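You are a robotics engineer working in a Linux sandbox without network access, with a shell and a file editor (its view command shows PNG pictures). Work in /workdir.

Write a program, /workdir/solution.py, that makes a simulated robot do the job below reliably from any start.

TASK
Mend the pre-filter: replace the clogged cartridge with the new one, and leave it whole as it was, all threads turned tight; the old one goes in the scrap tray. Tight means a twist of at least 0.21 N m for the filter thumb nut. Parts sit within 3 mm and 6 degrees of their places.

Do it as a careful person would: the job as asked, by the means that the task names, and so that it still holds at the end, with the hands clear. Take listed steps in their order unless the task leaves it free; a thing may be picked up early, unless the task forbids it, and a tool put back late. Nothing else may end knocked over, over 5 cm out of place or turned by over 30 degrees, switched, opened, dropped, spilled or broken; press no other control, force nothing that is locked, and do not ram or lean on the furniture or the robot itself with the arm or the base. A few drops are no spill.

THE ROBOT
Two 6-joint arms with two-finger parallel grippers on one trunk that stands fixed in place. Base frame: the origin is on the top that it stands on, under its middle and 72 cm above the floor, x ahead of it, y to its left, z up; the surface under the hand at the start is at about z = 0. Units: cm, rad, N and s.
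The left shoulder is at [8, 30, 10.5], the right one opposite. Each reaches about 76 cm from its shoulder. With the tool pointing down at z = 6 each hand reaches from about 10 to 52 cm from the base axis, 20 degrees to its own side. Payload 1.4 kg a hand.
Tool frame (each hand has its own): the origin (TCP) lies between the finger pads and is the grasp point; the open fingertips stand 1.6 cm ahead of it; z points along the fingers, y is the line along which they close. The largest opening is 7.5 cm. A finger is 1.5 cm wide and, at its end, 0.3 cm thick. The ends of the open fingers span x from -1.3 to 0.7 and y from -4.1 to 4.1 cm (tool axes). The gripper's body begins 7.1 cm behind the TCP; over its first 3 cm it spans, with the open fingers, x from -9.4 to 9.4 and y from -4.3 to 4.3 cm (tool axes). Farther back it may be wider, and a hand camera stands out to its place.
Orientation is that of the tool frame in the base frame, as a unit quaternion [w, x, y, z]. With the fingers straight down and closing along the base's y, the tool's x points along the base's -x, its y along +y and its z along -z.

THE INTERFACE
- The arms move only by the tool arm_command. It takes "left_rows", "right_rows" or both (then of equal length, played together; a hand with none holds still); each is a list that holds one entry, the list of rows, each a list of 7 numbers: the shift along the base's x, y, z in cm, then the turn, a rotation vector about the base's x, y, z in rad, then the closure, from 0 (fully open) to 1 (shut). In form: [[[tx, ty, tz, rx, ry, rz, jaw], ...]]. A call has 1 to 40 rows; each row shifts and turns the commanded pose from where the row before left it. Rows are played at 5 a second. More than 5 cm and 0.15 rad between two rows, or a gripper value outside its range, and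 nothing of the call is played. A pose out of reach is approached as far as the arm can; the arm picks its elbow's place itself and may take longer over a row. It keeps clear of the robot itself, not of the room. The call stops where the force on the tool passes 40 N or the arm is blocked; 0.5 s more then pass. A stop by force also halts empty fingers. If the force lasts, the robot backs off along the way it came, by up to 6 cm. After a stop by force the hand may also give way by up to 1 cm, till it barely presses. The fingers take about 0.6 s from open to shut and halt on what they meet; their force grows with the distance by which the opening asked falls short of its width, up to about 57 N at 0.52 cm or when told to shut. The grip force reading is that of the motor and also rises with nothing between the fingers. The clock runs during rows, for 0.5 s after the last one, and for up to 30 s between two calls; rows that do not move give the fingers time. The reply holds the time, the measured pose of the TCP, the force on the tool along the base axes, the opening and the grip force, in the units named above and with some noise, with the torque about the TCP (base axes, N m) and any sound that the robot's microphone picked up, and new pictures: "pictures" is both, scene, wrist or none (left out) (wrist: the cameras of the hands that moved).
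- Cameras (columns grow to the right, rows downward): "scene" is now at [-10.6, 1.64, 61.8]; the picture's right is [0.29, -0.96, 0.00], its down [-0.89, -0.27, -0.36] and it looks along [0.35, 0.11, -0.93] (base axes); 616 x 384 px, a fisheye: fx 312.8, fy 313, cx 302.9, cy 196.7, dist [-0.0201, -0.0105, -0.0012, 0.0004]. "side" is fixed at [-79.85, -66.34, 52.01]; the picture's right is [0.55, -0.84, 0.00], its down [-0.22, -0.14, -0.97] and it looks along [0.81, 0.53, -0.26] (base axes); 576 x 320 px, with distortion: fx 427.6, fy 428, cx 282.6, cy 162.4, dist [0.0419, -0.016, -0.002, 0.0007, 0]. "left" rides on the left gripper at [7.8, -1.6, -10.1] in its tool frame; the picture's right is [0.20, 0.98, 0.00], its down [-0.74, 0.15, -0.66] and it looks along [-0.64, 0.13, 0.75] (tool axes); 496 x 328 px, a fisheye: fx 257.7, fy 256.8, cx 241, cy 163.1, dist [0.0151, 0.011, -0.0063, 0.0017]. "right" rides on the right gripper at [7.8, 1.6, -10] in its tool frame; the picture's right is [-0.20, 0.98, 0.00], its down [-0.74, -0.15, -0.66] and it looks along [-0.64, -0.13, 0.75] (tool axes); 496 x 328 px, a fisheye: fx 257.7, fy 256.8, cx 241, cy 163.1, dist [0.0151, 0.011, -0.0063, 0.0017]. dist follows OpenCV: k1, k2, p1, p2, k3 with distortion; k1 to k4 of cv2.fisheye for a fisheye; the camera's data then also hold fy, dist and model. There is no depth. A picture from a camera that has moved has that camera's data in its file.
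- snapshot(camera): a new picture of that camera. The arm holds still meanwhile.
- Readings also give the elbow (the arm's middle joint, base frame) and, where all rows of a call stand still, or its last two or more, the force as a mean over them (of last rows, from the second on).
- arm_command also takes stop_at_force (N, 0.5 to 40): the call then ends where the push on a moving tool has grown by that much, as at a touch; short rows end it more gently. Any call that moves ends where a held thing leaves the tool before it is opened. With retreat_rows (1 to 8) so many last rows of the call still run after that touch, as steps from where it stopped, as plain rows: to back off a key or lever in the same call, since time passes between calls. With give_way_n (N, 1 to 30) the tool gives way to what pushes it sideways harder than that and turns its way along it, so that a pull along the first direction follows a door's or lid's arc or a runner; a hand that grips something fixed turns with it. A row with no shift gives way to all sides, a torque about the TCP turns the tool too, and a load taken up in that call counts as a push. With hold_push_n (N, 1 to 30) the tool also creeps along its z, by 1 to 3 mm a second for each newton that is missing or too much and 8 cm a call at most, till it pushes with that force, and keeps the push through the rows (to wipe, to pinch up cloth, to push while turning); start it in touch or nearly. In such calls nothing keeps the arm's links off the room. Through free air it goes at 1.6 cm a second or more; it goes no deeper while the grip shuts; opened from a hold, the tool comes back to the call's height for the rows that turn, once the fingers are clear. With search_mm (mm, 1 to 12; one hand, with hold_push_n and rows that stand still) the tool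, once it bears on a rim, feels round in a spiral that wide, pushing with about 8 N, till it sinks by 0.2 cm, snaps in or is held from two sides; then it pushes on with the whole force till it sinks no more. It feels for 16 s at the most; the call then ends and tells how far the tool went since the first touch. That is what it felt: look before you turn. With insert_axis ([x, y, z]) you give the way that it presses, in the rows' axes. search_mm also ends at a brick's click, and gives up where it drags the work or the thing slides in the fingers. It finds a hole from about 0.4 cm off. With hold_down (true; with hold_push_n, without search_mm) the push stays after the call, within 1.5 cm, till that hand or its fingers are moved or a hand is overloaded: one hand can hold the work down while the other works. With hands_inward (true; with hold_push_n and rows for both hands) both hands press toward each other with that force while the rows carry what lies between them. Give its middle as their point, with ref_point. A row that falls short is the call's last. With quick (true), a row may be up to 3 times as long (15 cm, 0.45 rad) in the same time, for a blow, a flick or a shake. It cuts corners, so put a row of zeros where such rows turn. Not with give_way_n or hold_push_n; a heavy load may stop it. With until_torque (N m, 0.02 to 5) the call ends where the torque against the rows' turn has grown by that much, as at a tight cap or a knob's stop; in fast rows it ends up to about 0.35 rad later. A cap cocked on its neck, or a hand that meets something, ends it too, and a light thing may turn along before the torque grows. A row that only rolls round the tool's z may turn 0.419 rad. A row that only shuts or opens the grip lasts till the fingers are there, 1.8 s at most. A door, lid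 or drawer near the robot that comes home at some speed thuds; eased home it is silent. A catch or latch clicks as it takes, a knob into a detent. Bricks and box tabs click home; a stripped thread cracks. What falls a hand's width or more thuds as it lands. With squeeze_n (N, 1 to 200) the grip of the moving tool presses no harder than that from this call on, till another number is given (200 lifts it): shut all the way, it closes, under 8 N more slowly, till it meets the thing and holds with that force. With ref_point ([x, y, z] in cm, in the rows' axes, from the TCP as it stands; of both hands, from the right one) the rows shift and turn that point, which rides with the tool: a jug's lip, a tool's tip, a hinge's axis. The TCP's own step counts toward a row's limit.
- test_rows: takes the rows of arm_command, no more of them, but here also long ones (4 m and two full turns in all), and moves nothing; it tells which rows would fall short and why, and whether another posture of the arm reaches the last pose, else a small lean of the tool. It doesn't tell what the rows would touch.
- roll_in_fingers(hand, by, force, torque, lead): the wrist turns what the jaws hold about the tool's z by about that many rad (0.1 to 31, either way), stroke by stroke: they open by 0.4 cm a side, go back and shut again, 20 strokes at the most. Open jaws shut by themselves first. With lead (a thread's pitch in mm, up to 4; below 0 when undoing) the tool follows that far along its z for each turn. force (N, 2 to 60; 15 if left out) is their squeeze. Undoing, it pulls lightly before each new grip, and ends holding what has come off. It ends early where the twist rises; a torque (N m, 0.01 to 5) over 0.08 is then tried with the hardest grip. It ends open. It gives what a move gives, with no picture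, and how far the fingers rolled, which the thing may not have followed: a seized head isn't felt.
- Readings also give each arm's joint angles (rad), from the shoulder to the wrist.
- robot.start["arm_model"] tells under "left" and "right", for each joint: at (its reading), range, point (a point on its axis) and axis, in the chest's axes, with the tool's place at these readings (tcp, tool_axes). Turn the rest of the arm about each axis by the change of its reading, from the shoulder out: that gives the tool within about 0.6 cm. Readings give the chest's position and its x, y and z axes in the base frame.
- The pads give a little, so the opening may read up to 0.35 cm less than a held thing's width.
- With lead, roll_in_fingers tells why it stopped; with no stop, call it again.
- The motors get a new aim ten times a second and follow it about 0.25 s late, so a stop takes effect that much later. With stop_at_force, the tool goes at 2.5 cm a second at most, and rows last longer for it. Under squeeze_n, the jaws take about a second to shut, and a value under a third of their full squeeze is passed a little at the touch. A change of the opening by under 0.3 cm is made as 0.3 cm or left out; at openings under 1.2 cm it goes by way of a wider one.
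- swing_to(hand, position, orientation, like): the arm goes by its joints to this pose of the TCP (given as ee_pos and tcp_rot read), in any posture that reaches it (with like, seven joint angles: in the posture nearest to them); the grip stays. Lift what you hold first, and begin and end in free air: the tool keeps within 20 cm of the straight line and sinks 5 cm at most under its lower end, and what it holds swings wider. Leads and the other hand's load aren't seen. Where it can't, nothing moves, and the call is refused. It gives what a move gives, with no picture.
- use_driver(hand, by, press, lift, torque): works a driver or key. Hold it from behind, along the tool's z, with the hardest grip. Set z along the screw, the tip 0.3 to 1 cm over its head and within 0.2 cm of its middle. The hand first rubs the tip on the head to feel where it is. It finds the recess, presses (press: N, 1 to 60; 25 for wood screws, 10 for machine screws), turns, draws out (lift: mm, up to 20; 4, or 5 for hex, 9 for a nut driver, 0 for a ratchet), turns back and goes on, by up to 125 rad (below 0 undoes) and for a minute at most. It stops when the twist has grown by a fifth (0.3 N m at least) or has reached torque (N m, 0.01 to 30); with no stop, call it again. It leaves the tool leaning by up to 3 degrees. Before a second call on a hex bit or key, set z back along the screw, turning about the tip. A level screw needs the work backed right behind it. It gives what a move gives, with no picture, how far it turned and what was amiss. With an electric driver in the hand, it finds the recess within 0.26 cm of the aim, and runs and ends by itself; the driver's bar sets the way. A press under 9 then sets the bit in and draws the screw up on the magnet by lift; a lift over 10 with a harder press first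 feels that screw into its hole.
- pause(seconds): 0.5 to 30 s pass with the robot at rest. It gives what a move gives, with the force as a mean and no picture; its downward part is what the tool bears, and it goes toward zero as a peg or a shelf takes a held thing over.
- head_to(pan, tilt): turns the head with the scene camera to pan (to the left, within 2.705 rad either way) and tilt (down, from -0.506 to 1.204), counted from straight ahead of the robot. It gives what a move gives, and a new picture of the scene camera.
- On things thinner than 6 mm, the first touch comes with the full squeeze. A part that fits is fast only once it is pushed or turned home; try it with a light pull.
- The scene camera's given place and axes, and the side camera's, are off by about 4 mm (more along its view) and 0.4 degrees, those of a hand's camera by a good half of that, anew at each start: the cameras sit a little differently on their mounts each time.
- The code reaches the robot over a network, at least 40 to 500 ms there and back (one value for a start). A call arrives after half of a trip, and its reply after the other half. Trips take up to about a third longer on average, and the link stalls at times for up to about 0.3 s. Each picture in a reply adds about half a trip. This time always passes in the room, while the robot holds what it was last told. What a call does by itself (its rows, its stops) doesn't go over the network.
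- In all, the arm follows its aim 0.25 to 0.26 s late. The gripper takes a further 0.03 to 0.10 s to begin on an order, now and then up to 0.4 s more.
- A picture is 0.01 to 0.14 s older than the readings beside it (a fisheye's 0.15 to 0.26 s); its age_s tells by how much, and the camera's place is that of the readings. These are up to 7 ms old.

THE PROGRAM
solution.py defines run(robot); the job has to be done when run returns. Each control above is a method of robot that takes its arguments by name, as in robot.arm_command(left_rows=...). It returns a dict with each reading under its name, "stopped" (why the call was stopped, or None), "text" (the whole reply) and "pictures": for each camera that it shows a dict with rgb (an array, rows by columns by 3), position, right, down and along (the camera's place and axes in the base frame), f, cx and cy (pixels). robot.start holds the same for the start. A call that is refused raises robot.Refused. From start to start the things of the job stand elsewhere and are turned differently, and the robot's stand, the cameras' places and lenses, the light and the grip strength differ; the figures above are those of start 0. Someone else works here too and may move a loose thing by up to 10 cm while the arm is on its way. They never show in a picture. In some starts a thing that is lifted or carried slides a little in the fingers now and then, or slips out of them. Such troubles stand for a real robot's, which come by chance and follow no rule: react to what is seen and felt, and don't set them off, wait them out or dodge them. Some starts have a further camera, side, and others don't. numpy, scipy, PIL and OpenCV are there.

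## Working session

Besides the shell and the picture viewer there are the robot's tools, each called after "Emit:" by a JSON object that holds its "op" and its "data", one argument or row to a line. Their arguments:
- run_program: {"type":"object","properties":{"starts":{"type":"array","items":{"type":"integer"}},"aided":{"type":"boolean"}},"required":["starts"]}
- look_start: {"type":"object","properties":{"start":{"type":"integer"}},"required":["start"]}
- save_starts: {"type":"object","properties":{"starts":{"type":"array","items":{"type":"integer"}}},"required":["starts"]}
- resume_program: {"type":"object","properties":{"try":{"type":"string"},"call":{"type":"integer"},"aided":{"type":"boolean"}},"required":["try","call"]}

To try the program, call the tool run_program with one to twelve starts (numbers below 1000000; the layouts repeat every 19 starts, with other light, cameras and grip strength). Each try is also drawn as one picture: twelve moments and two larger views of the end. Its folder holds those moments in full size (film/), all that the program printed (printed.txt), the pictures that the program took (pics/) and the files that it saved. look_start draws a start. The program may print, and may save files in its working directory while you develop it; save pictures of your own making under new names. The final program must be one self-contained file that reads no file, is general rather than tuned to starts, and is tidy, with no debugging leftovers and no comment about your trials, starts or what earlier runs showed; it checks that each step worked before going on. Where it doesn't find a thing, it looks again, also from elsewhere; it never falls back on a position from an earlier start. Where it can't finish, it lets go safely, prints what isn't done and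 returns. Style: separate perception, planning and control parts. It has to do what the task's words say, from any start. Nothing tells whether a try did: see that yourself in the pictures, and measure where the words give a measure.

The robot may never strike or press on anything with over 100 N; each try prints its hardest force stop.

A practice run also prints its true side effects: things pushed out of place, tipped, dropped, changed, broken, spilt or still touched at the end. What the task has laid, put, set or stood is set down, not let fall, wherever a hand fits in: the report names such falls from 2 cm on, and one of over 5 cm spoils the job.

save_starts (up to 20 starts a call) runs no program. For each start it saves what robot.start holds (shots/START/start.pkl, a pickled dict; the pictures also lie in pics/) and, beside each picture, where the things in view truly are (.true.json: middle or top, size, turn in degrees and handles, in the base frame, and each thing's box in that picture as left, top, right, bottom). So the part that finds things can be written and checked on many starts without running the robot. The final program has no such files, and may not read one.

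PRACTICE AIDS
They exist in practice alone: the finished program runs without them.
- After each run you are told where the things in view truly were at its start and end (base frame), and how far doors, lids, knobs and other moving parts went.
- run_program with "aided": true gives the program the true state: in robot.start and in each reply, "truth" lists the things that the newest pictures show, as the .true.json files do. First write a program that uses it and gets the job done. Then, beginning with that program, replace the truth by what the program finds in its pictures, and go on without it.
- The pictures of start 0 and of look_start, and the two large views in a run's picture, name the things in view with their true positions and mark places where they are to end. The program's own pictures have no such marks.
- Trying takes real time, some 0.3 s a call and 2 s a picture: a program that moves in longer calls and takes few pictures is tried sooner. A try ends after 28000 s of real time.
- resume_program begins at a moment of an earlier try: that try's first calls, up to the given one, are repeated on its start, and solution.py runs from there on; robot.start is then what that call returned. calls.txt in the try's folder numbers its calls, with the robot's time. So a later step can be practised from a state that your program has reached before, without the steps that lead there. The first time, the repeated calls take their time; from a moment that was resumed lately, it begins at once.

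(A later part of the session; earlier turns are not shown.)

Emit:
{"op": "run_program", "data": {
  "starts": [0],
  "aided": true
}}

```text
start 0: the program ran to its end; ended at 37 s after 16 calls; force stops 0; side effects: none; picture: runs/002_start0/film.png
truly, at the start (base frame, cm): water filter base middle [14.1, 8.5, 6.6], turned -145.0 degrees; new cartridge middle [19.8, 23.6, 3.5], turned -91.0 degrees; filter barrel middle [14.1, 8.5, 6.6], turned -145.0 degrees; filter cover middle [14.1, 8.5, 10.3], turned -145.0 degrees; filter thumb nut middle [14.1, 8.5, 11.7], turned -145.0 degrees; rod cap middle [14.1, 8.5, 13.3], turned -145.0 degrees; clogged cartridge middle [14.1, 8.5, 6.0], turned -145.0 degrees; scrap tray top [22.9, -19.2, 0.4], turned -92.0 degrees; scrap tray middle [22.9, -19.2, 1.3], turned -92.0 degrees; blue cartridge tray middle [19.8, 23.6, 1.1], turned -91.0 degrees; water filter leaflet middle [45.7, -0.5, 13.3], turned -99.0 degrees; flat batteries drawer middle [67.7, 18.8, 30.4], slid to 0.0 (shut 0.0, open 9.0); massager frame middle [22.5, -34.0, -16.2], turned -90.0 degrees; toothbrush station base middle [20.5, 23.0, -18.0], turned -90.0 degrees; spare pegs drawer middle [67.7, 9.6, 30.4], slid to 0.0 (shut 0.0, open 9.0); odds and ends drawer middle [67.7, -8.8, 30.4], slid to 0.0 (shut 0.0, open 9.0)
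truly, at the end (base frame, cm): water filter base middle [14.1, 8.5, 6.6], turned -145.0 degrees; new cartridge middle [19.8, 23.6, 3.5], turned -91.0 degrees; cartridge seal middle [14.1, 8.5, 9.6], turned -145.0 degrees; filter barrel middle [14.1, 8.5, 6.6], turned -145.0 degrees; filter cover middle [14.1, 8.5, 10.3], turned -145.0 degrees; filter thumb nut middle [14.1, 8.5, 11.7], turned -145.0 degrees; rod cap middle [14.1, 8.5, 13.3], turned -145.0 degrees; clogged cartridge middle [14.1, 8.5, 6.0], turned -145.0 degrees; scrap tray top [22.9, -19.2, 0.4], turned -92.0 degrees; blue cartridge tray middle [19.8, 23.6, 1.1], turned -91.0 degrees; scrap tray middle [22.9, -19.2, 1.3], turned -92.0 degrees; water filter leaflet middle [45.7, -0.5, 13.3], turned -99.0 degrees; toothbrush station base middle [20.5, 23.0, -18.0], turned -90.0 degrees; massager frame middle [22.5, -34.0, -16.2], turned -90.0 degrees; odds and ends drawer middle [67.7, -8.8, 30.4], slid to 0.0 (shut 0.0, open 9.0); weighted airer foot middle [21.5, 51.0, -17.4], turned -90.0 degrees
truly, parts that move: flat batteries drawer slides from 0 (shut) to 90 (open) mm: 0 at the start, 0 to 0 on the way, 0 at the end; spare pegs drawer slides from 0 (shut) to 90 (open) mm: 0 at the start, 0 to 0 on the way, 0 at the end; odds and ends drawer slides from 0 (shut) to 90 (open) mm: 0 at the start, 0 to 0 on the way, 0 at the end; rubber bands drawer slides from 0 (shut) to 90 (open) mm: 0 at the start, 0 to 0 on the way, 0 at the end; tap washers drawer slides from 0 (shut) to 90 (open) mm: 0 at the start, 0 to 0 on the way, 0 at the end
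_pos: [39.81, -29.45, 12.53]
right_tcp_rot: [-0.004, 0.003, 1.0, 0.006]
right_contact_force: [-0.1, -0.1, 0.1]
right_mean force: [0.28, -0.29, 0.26]
right_ft_torque: [0.01, -0.01, 0.06]
right_grip_width: 7.5
right_grip_force: 0.1
right_joint angles: [0.009, 0.44, 0.0, 1.285, 1.424, 1.559, 0.014]
right_elbow: [19.29, -29.89, 34.4]
left joints allow a turn about the tool's z of: [2.269, -2.094]
chest position: [0.01, -0.01, 10.52]
chest axes: [[1.0, 0.0, 0.0], [0.0, 1.0, 0.0], [0.0, 0.0, 1.0]]
head pan, tilt: [0.295, 1.201]
dict_keys(['stopped', 'text', 'time', 'left_ee_pos', 'left_tcp_rot', 'left_contact_force', 'left_mean force', 'left_ft_torque', 'left_grip_width', 'left_grip_force', 'left_joint angles', 'left_elbow', 'right_ee_pos', 'right_tcp_rot', 'right_contact_force', 'right_mean force', 'right_ft_torque', 'right_grip_width', 'right_grip_force', 'right_joint angles', 'right_elbow', "left joints allow a turn about the tool's z of", 'chest position', 'chest axes', 'head pan, tilt', 'truth', 'pictures'])
goal [14.1  8.5 22. ] err [-0.01  0.56 -0.34] [1.06 0.72 0.79] F [-0.1, 2.7, -2.9] None 5.5 9.4
goal [14.1  8.5 17. ] err [-0.06  0.04 -0.16] [-0.5   0.49  0.04] F [-0.8, 2.5, -1.5] None 7.4 4.6
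goal [13.04 11.31 16.5 ] err [-0.   -0.38  0.09] [-0.18  0.54  0.04] F [0.6, -1.8, 1.1] None 9.0 4.0
goal [13.39 10.37 17.  ] err [-0.04 -0.04  0.19] [0.63 0.19 0.37] F [0.2, -1.8, 1.8] None 10.7 4.1
goal [12.34 13.18 14.  ] err [-0.12  0.04  0.27] [ 0.6   0.03 -0.02] F [-1.7, -1.8, 1.1] None 12.2 4.9
goal [11.63 15.05 10.  ] err [-0.02  0.07  0.61] [ 0.47 -0.16 -0.  ] F [-1.2, -2.7, 1.5] None 13.7 3.8
goal [13.04 11.31 16.  ] err [-0.1   0.37 -0.67] [ 2.32  0.75 -0.03] F [-1.7, -0.5, -2.8] None 15.4 4.3
goal [14.1  8.5 17. ] err [0.08 0.02 0.1 ] [-0.5   0.49 -0.12] F [-0.6, 3.7, -2.5] None 17.7 4.8
goal [14.1  8.5 17. ] err [ 0.01 -0.68  0.13] [-0.32  0.17 -1.1 ] F [1.0, -2.4, 2.2] None 20.4 7.4
goal [14.1  8.5 17. ] err [ 0.19 -0.58  0.22] [-0.43  0.29  0.92] F [1.8, -1.6, 1.9] None 24.5 7.9
goal [14.1  8.5 17. ] err [-0.25  0.04  0.12] [ 0.1   0.35 -0.95] F [-1.7, 2.4, -3.2] None 27.2 7.1
goal [14.1  8.5 17. ] err [-0.18  0.09  0.12] [ 0.01  0.41 -0.53] F [-2.0, 2.1, -2.3] None 28.7 3.7
goal [24 20 24] err [-0.13 -0.17  0.07] [0.77 0.75 0.23] F [0.3, -1.4, 1.9] None 31.4 5.8
goal [33  8 23] err [-0.27  0.46  0.35] [ 0.13  0.75 -0.3 ] F [-2.2, 3.3, -3.1] None 33.9 6.1
goal [19 25 12] err [ 0.65 -0.38  0.58] [ 0.01 -0.83 -0.11] F [0.9, -2.5, 1.3] None 37.0 9.4
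```

```bash
cd /workdir && ls runs/002_start0 runs/002_start0/* | head -100; head -c 1500 runs/002_start0/printed.txt; cat runs/002_start0/calls.txt | cut -c1-200
```

```text
runs/002_start0/calls.txt
runs/002_start0/film.png
runs/002_start0/log.pkl
runs/002_start0/printed.txt
runs/002_start0/solution.py

runs/002_start0:
calls.txt
film
film.png
log.pkl
pics
printed.txt
solution.py

runs/002_start0/film:
00_0s.png
01_5s.png
02_5s.png
03_11s.png
04_18s.png
05_18s.png
06_24s.png
07_24s.png
08_31s.png
09_37s.png
10_37s.png
11_37s.png

runs/002_start0/pics:
000_left.json
000_left.png
000_right.json
000_right.png
000_scene.json
000_scene.png
000_side.json
000_side.png
002_left.json
002_left.png
002_scene.json
002_scene.png
003_left.json
003_left.png
004_left.json
004_left.png
005_left.json
005_left.png
007_left.json
007_left.png
008_left.json
008_left.png
009_left.json
009_left.png
010_left.json
010_left.png
012_left.json
012_left.png
013_left.json
013_left.png
015_left.json
015_left.png
016_left.json
016_left.png
017_left.json
017_left.png
019_left.json
019_left.png
020_left.json
020_left.png
020_scene.json
020_scene.png
/workdir/runs/002_start0 True 3.13.15 (main, Aug  5 2026, 12:25:43) [GCC 15.3.0] ['Refused', 'start']
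[{'name': 'water filter base', 'centre': [14.1, 8.5, 6.6], 'size': [13.9, 7.6, 13.1], 'yaw': -145.0, 'tilt': 0, 'foot_top_z': [0.0, 13.1]}, {'name': 'new cartridge', 'centre': [19.8, 23.6, 3.5], 'size': [3.6, 3.6, 6.0], 'yaw': -91.0, 'tilt': 0, 'foot_top_z': [0.5, 6.5]}, {'name': 'filter barrel', 'centre': [14.1, 8.5, 6.6], 'size': [5.6, 5.6, 7.2], 'yaw': -145.0, 'tilt': 0, 'foot_top_z': [3.0, 10.2]}, {'name': 'filter cover', 'centre': [14.1, 8.5, 10.3], 'size': [5.8, 5.5, 1.5], 'yaw': -145.0, 'tilt': 0, 'foot_top_z': [9.6, 11.1]}, {'name': 'filter thumb nut', 'centre': [14.1, 8.5, 11.7], 'size': [3.0, 3.0, 1.2], 'yaw': -145.0, 'tilt': 0, 'foot_top_z': [11.1, 12.3]}, {'name': 'rod cap', 'centre': [14.1, 8.5, 13.3], 'size': [1.8, 1.8, 1.7], 'yaw': -145.0, 'tilt': 0, 'foot_top_z': [12.4, 14.1]}, {'name': 'clogged cartridge', 'centre': [14.1, 8.5, 6.0], 'size': [3.6, 3.6, 6.0], 'yaw': -145.0, 'tilt': 0, 'foot_top_z': [3.0, 9.0]}, {'name': 'scrap tray', 'top': [22.9, -19.2, 0.4], 'size': [11.0, 11.0], 'yaw': -92.0}, {'name': 'scrap tray', 'centre': [22.9, -19.2, 1.3], 'size': [12.0, 12.0, 2.5], 'yaw': -92.0, 'tilt': 0, 'foot_top_z': [0.0, 2.5]}, {'name': 'blue cartridge tray', 'centre': [19.8, 23.6, 1.1], 'size': [10.0, 10.0, 2.1], 'yaw': -91.0, 'tilt': 0, 'foot_top_z': [0.0, 2.1]}, {'name': 'water filter leaflet', 'centre': [45.7, -0.5, 13.3], 'size': [42.0, 19.3, 26.5], 'yaw': 1 2.2 s arm_command
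2 5.5 s arm_command
3 7.4 s arm_command
4 9.0 s arm_command
5 10.7 s arm_command
6 12.2 s arm_command
7 13.7 s arm_command
8 15.4 s arm_command
9 17.7 s arm_command
10 20.4 s arm_command
11 24.5 s arm_command
12 27.2 s arm_command
13 28.7 s arm_command
14 31.4 s arm_command
15 33.9 s arm_command
16 37.0 s arm_command
```

View /workdir/runs/002_start0/film.png

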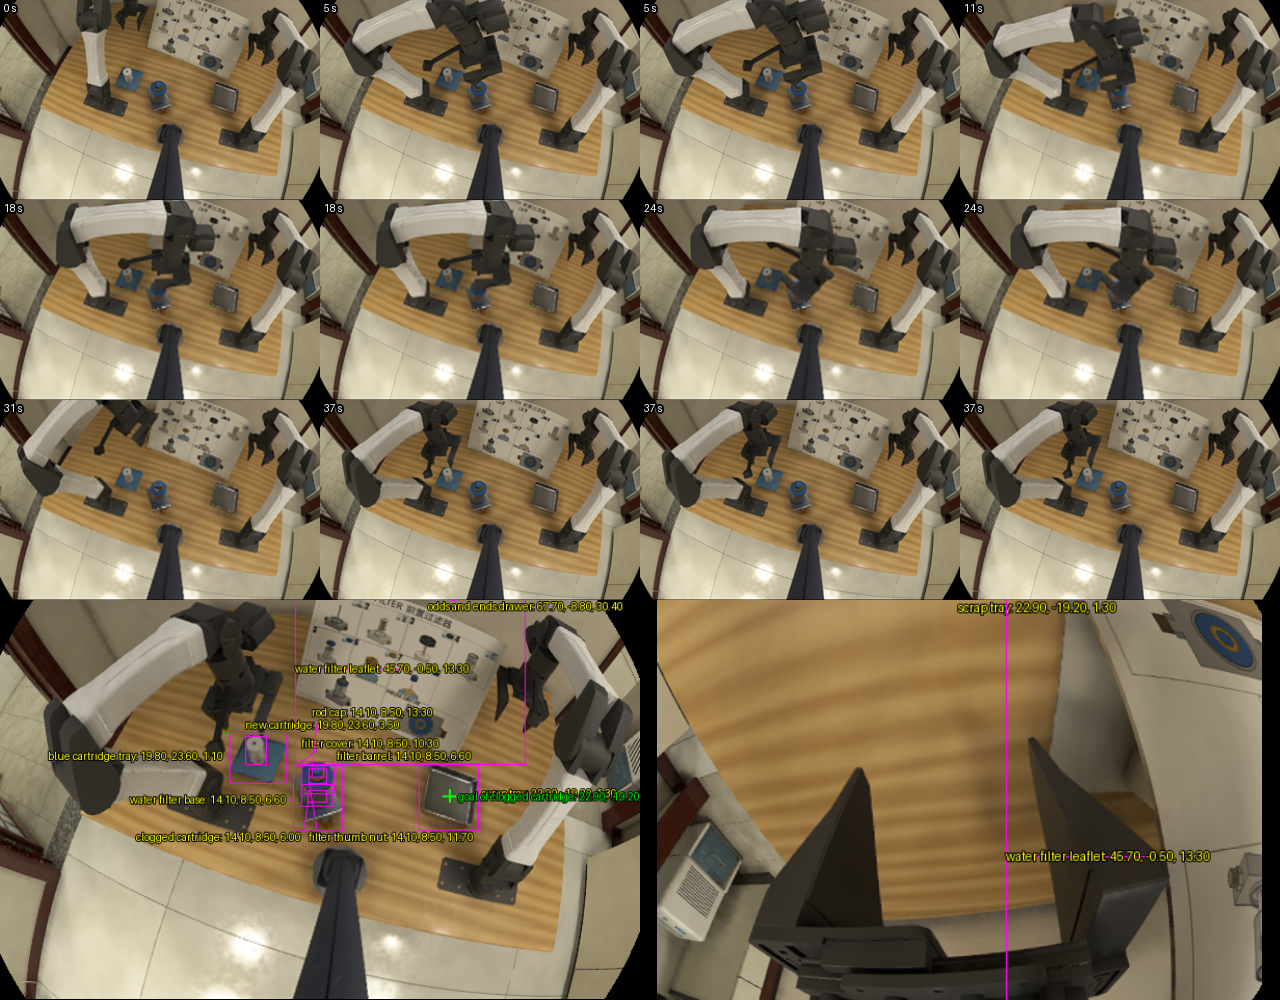

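```bash
cd /workdir && cat > dev/mont.py <<'EOF'
import sys,os
from PIL import Image, ImageDraw
def mont(files,out,cols=4,scale=1.0,crop=None,rot=False):
    ims=[]
    for f in files:
        im=Image.open(f).convert('RGB')
        if crop: im=im.crop(crop)
        if rot: im=im.rotate(180)
        im=im.resize((int(im.width*scale),int(im.height*scale)),Image.BICUBIC)
        ImageDraw.Draw(im).text((3,3),os.path.basename(f),fill=(255,255,0))
        ims.append(im)
    w=max(i.width for i in ims);h=max(i.height for i in ims)
    W=Image.new('RGB',(w*min(cols,len(ims)),h*((len(ims)+cols-1)//cols)))
    for i,im in enumerate(ims): W.paste(im,(w*(i%cols),h*(i//cols)))
    W.save(out)
if __name__=='__main__':
    import argparse
    a=argparse.ArgumentParser(); a.add_argument('files',nargs='+'); a.add_argument('-o',default='/workdir/tmp/m.png'); a.add_argument('-c',type=int,default=4); a.add_argument('-s',type=float,default=1); a.add_argument('--crop'); a.add_argument('-r',action='store_true')
    a=a.parse_args(); mont(a.files,a.o,a.c,a.s,tuple(map(int,a.crop.split(','))) if a.crop else None,a.r)
EOF
python3 dev/mont.py runs/002_start0/pics/0{02,03,04,05,07,08,09,10,12,13,15,16,17,19,20}_left.png
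```

```text
(no output)
```

View /workdir/tmp/m.png

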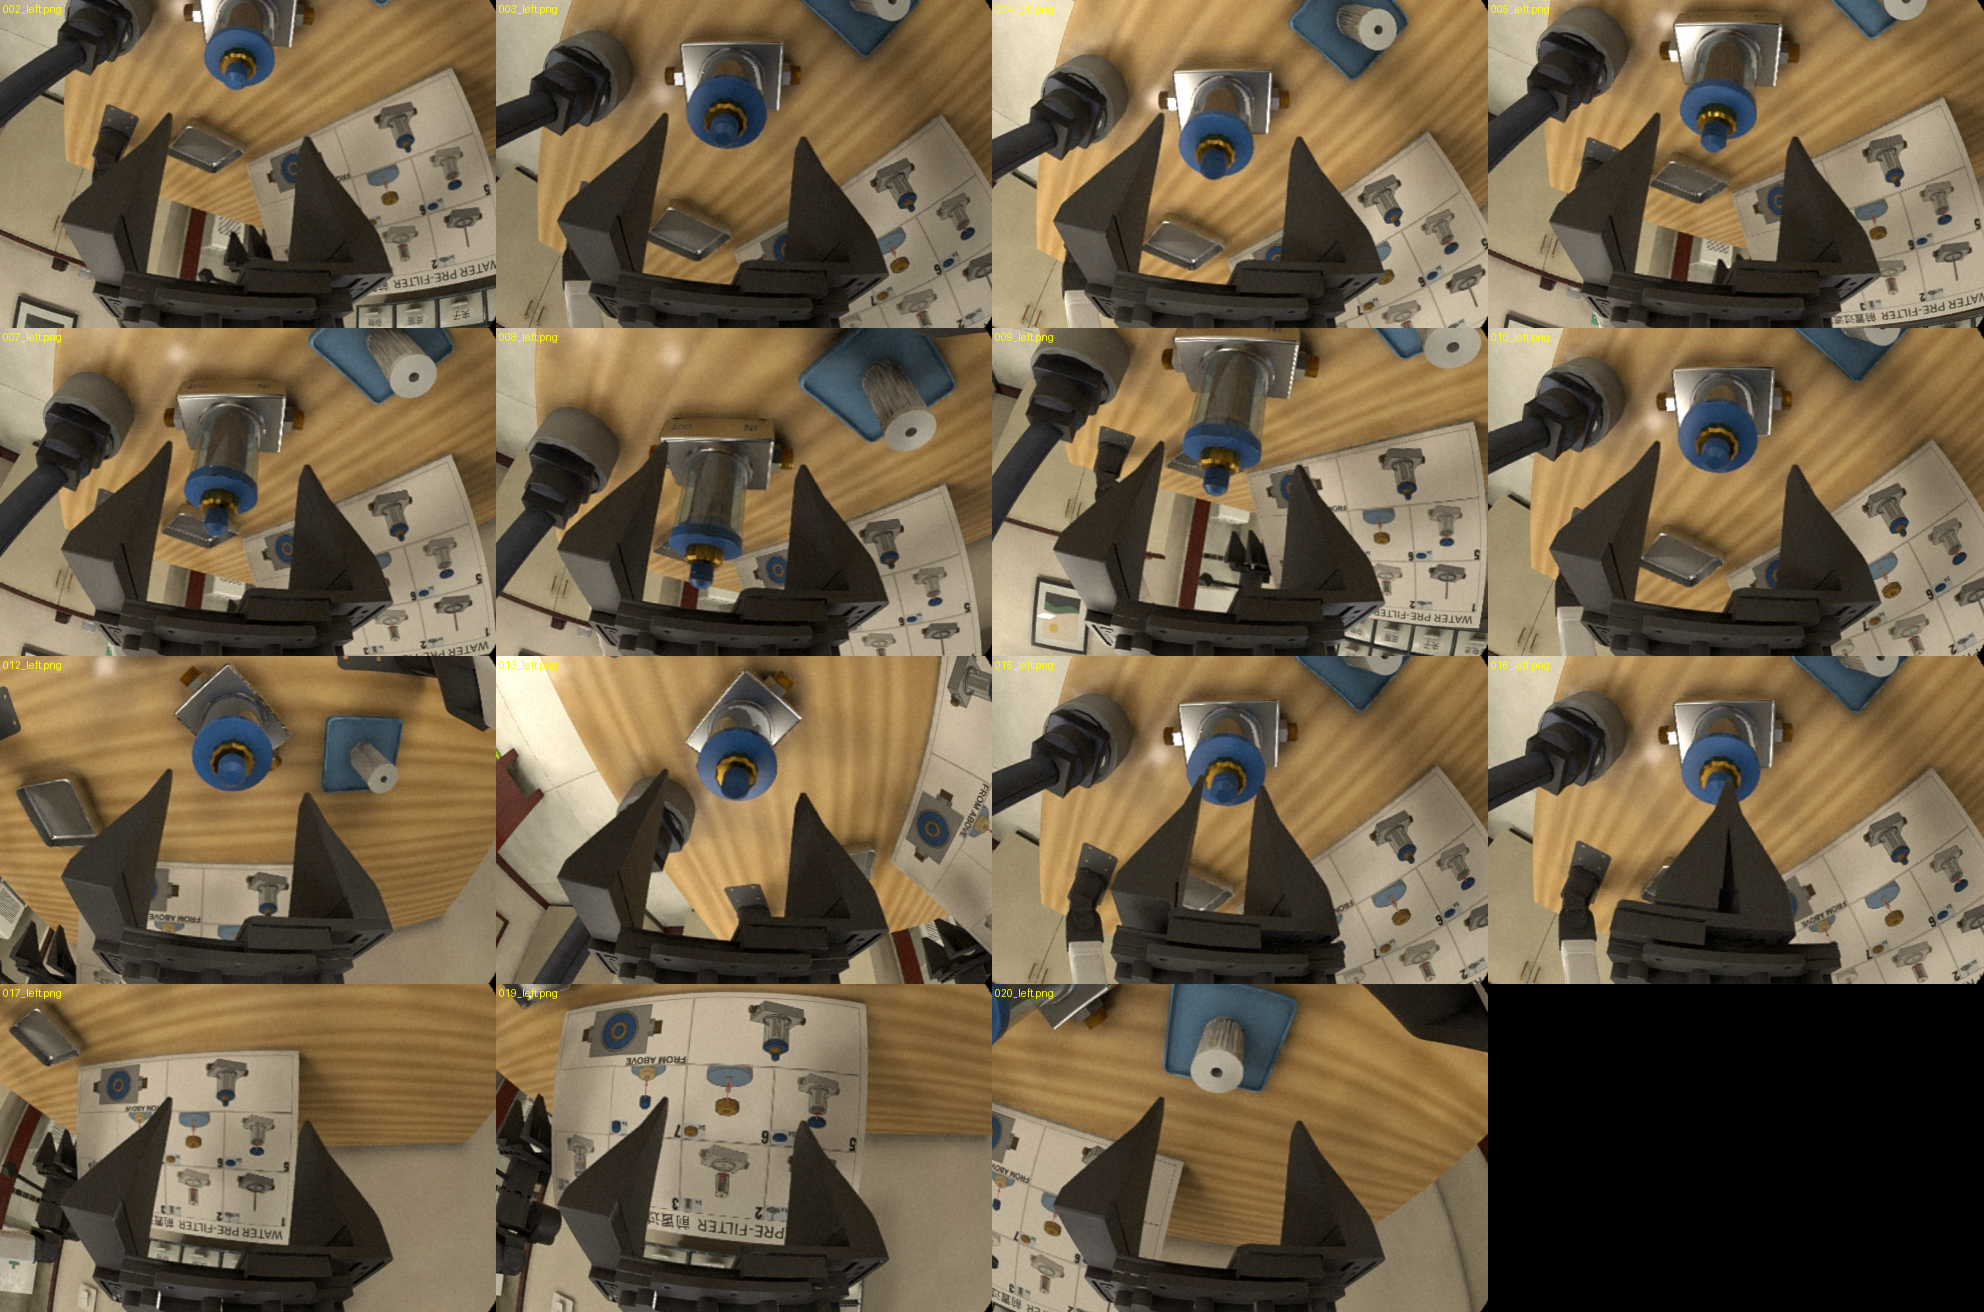

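```bash
cd /workdir && python3 -c "
from PIL import Image
d='runs/002_start0/pics/'
a=Image.open(d+'008_left.png').crop((140,70,320,280)).rotate(180).resize((900,1050),Image.BICUBIC)
b=Image.open(d+'009_left.png').crop((150,0,330,210)).rotate(180).resize((900,1050),Image.BICUBIC)
W=Image.new('RGB',(1800,1050));W.paste(a,(0,0));W.paste(b,(900,0));W.save('tmp/a.png')
Image.open(d+'019_left.png').crop((40,0,400,270)).rotate(180).resize((1440,1080),Image.BICUBIC).save('tmp/b.png')
"
```

```text
(no output)
```

View /workdir/tmp/a.png

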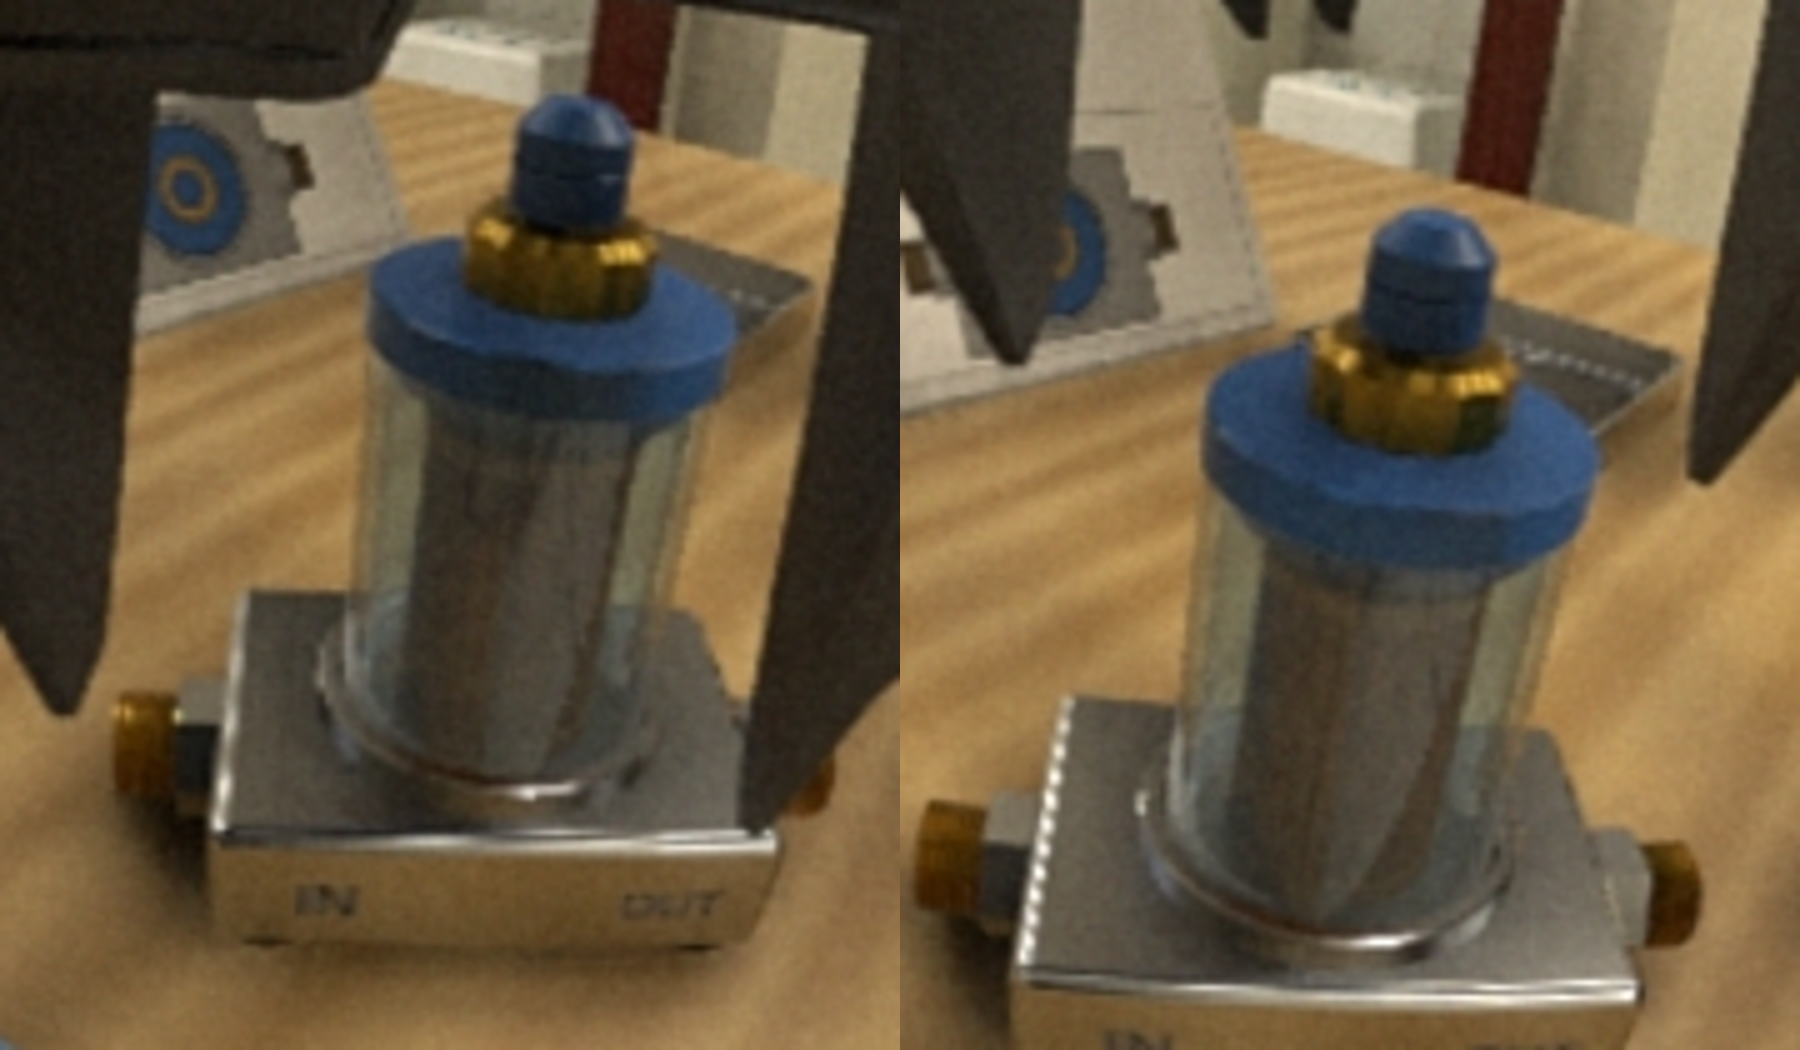

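View /workdir/tmp/b.png

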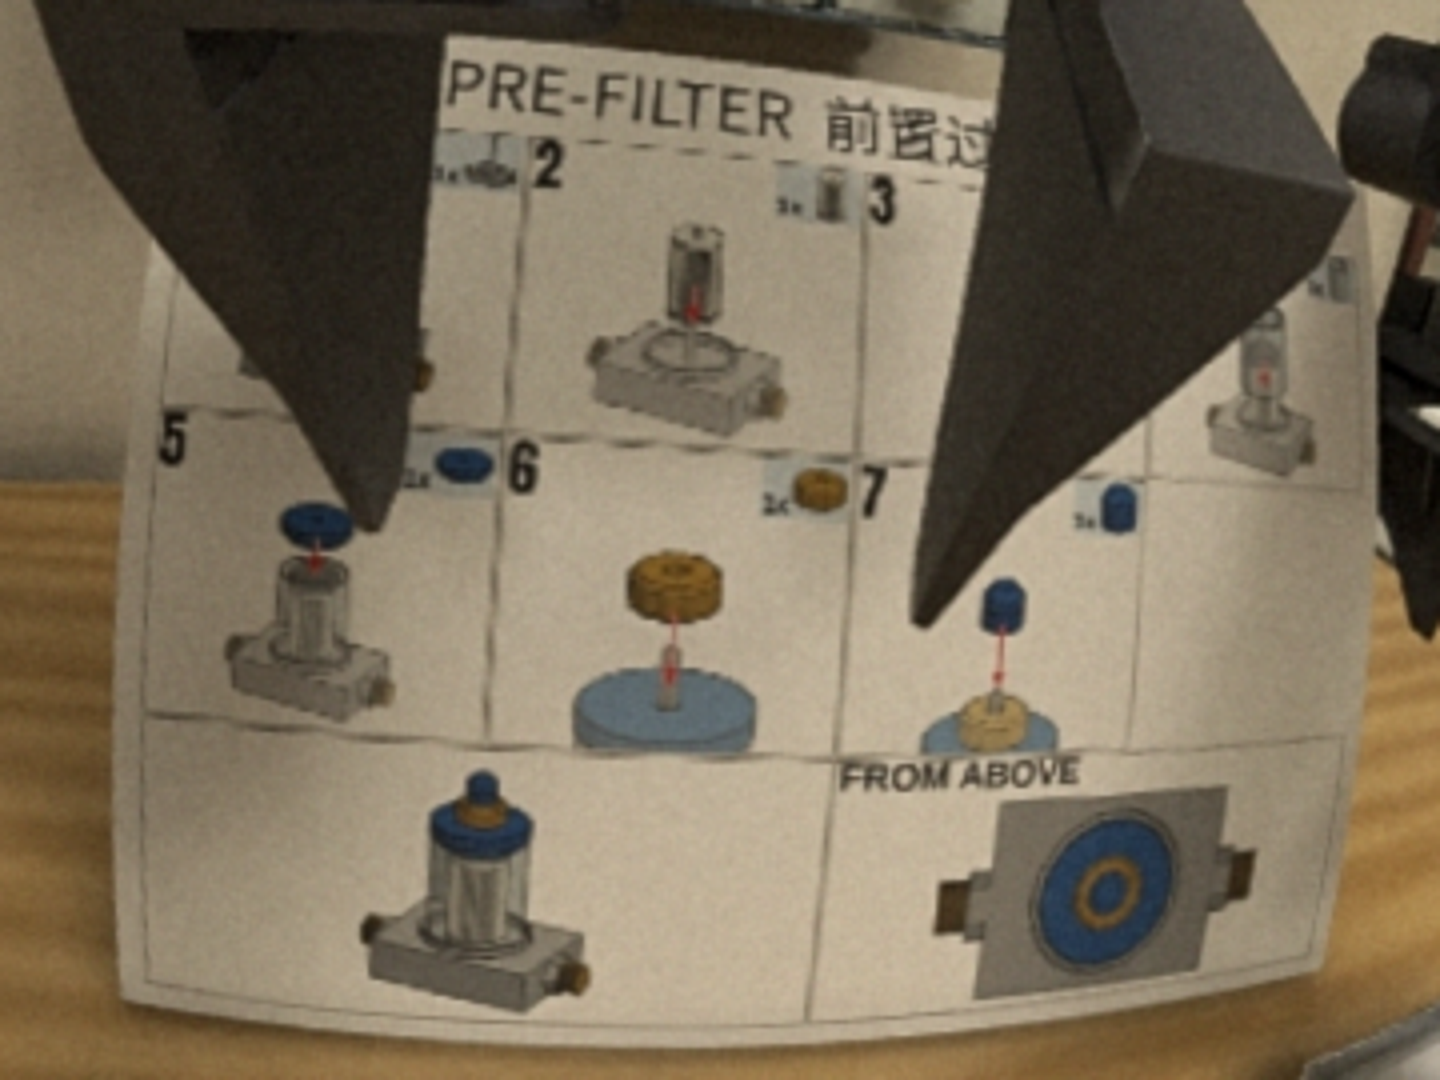

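```bash
cd /workdir/dev && cat > cam.py <<'EOF'
import numpy as np, cv2
from scipy.spatial.transform import Rotation as Rot
def q2R(q): return Rot.from_quat([q[1],q[2],q[3],q[0]]).as_matrix()
class Cam:
    def __init__(s,p):
        s.pos=np.array(p['position'],float); s.R=Rot.from_matrix(np.array([p['right'],p['down'],p['along']],float).T).as_matrix()
        s.f=np.array([p['f'],p.get('fy',p['f'])]); s.c=np.array([p['cx'],p['cy']]); s.k=np.array(p['dist'],float); s.rgb=p.get('rgb')
    def proj(s,X,pos=None,R=None):
        return s.projc((np.asarray(X)-(s.pos if pos is None else pos))@(s.R if R is None else R))
    def projc(s,Y):
        r=np.hypot(Y[...,0],Y[...,1])+1e-12; t=np.arctan2(r,Y[...,2]); t2=t*t; k=s.k
        d=t*(1+t2*(k[0]+t2*(k[1]+t2*(k[2]+t2*k[3]))))
        return Y[...,:2]*(d/r)[...,None]*s.f+s.c
    def rayc(s,uv):
        m=(np.asarray(uv,float)-s.c)/s.f; d=np.linalg.norm(m,axis=-1)+1e-12; t=d.copy(); k=s.k
        for _ in range(8):
            t2=t*t; t=d/(1+t2*(k[0]+t2*(k[1]+t2*(k[2]+t2*k[3]))))
        return np.concatenate([m*(np.sin(t)/d)[...,None],np.cos(t)[...,None]],-1)
    def ray(s,uv): return s.rayc(uv)@s.R.T
def circle(c,r,z,n=72):
    a=np.linspace(0,2*np.pi,n,endpoint=False); return np.c_[c[0]+r*np.cos(a),c[1]+r*np.sin(a),np.full(n,z)]
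def draw(im,uv,S,col=(255,0,0),closed=True):
    cv2.polylines(im,[np.round(((uv+0.5)*S-0.5)*16).astype(np.int32)],closed,col,1,cv2.LINE_AA,4)
EOF
cat > o1.py <<'EOF'
from cam import *
import pickle
from PIL import Image
log=pickle.load(open('../runs/002_start0/log.pkl','rb'))
out=[]
for r in log[1:13]:
    c=Cam(r['pictures']['left']); S=2
    im=cv2.resize(c.rgb,None,fx=S,fy=S,interpolation=cv2.INTER_CUBIC)
    for (o,rad,z) in [((14.1,8.5),2.9,11.1),((14.1,8.5),.9,13.6),((14.1,8.5),3.2,3.4),((19.8,23.6),1.8,6.5)]:
        draw(im,c.proj(circle(o,rad,z)),S)
    Rt=q2R(r['left_tcp_rot']); p=np.array(r['left_ee_pos']); w=r['left_grip_width']/2
    for y in (-w,w):
        draw(im,c.proj(p+np.array([[-0.7,y,1.6],[0,y,1.6],[0,y,0]])@Rt.T),S,(0,255,0),False)
    print(np.round((c.pos-p)@Rt,3),np.round(Rot.from_matrix(Rt.T@c.R).as_rotvec(),4))
    out.append(im[:500,200:850])
W=np.vstack([np.hstack(out[i*3:i*3+3]) for i in range(4)])
Image.fromarray(W).save('../tmp/a.png')
EOF
python3 o1.py
```

```text
[  7.836  -1.715 -10.024] [-0.5994 -0.4873  1.302 ]
[  7.8    -1.657 -10.053] [-0.5983 -0.4883  1.303 ]
[  7.821  -1.639 -10.041] [-0.5982 -0.4894  1.3023]
[  7.841  -1.644 -10.056] [-0.598  -0.4906  1.3023]
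[  7.841  -1.686 -10.036] [-0.5991 -0.4892  1.301 ]
[  7.819  -1.7   -10.101] [-0.5987 -0.4869  1.301 ]
[  7.827  -1.667 -10.053] [-0.5994 -0.4878  1.3022]
[  7.827  -1.677 -10.043] [-0.5995 -0.4883  1.3035]
[  7.872  -1.643 -10.052] [-0.5977 -0.4871  1.3043]
[  7.787  -1.643 -10.059] [-0.5994 -0.4888  1.303 ]
[  7.867  -1.656 -10.032] [-0.5984 -0.4906  1.3025]
[  7.839  -1.627 -10.059] [-0.5985 -0.4897  1.3033]
```

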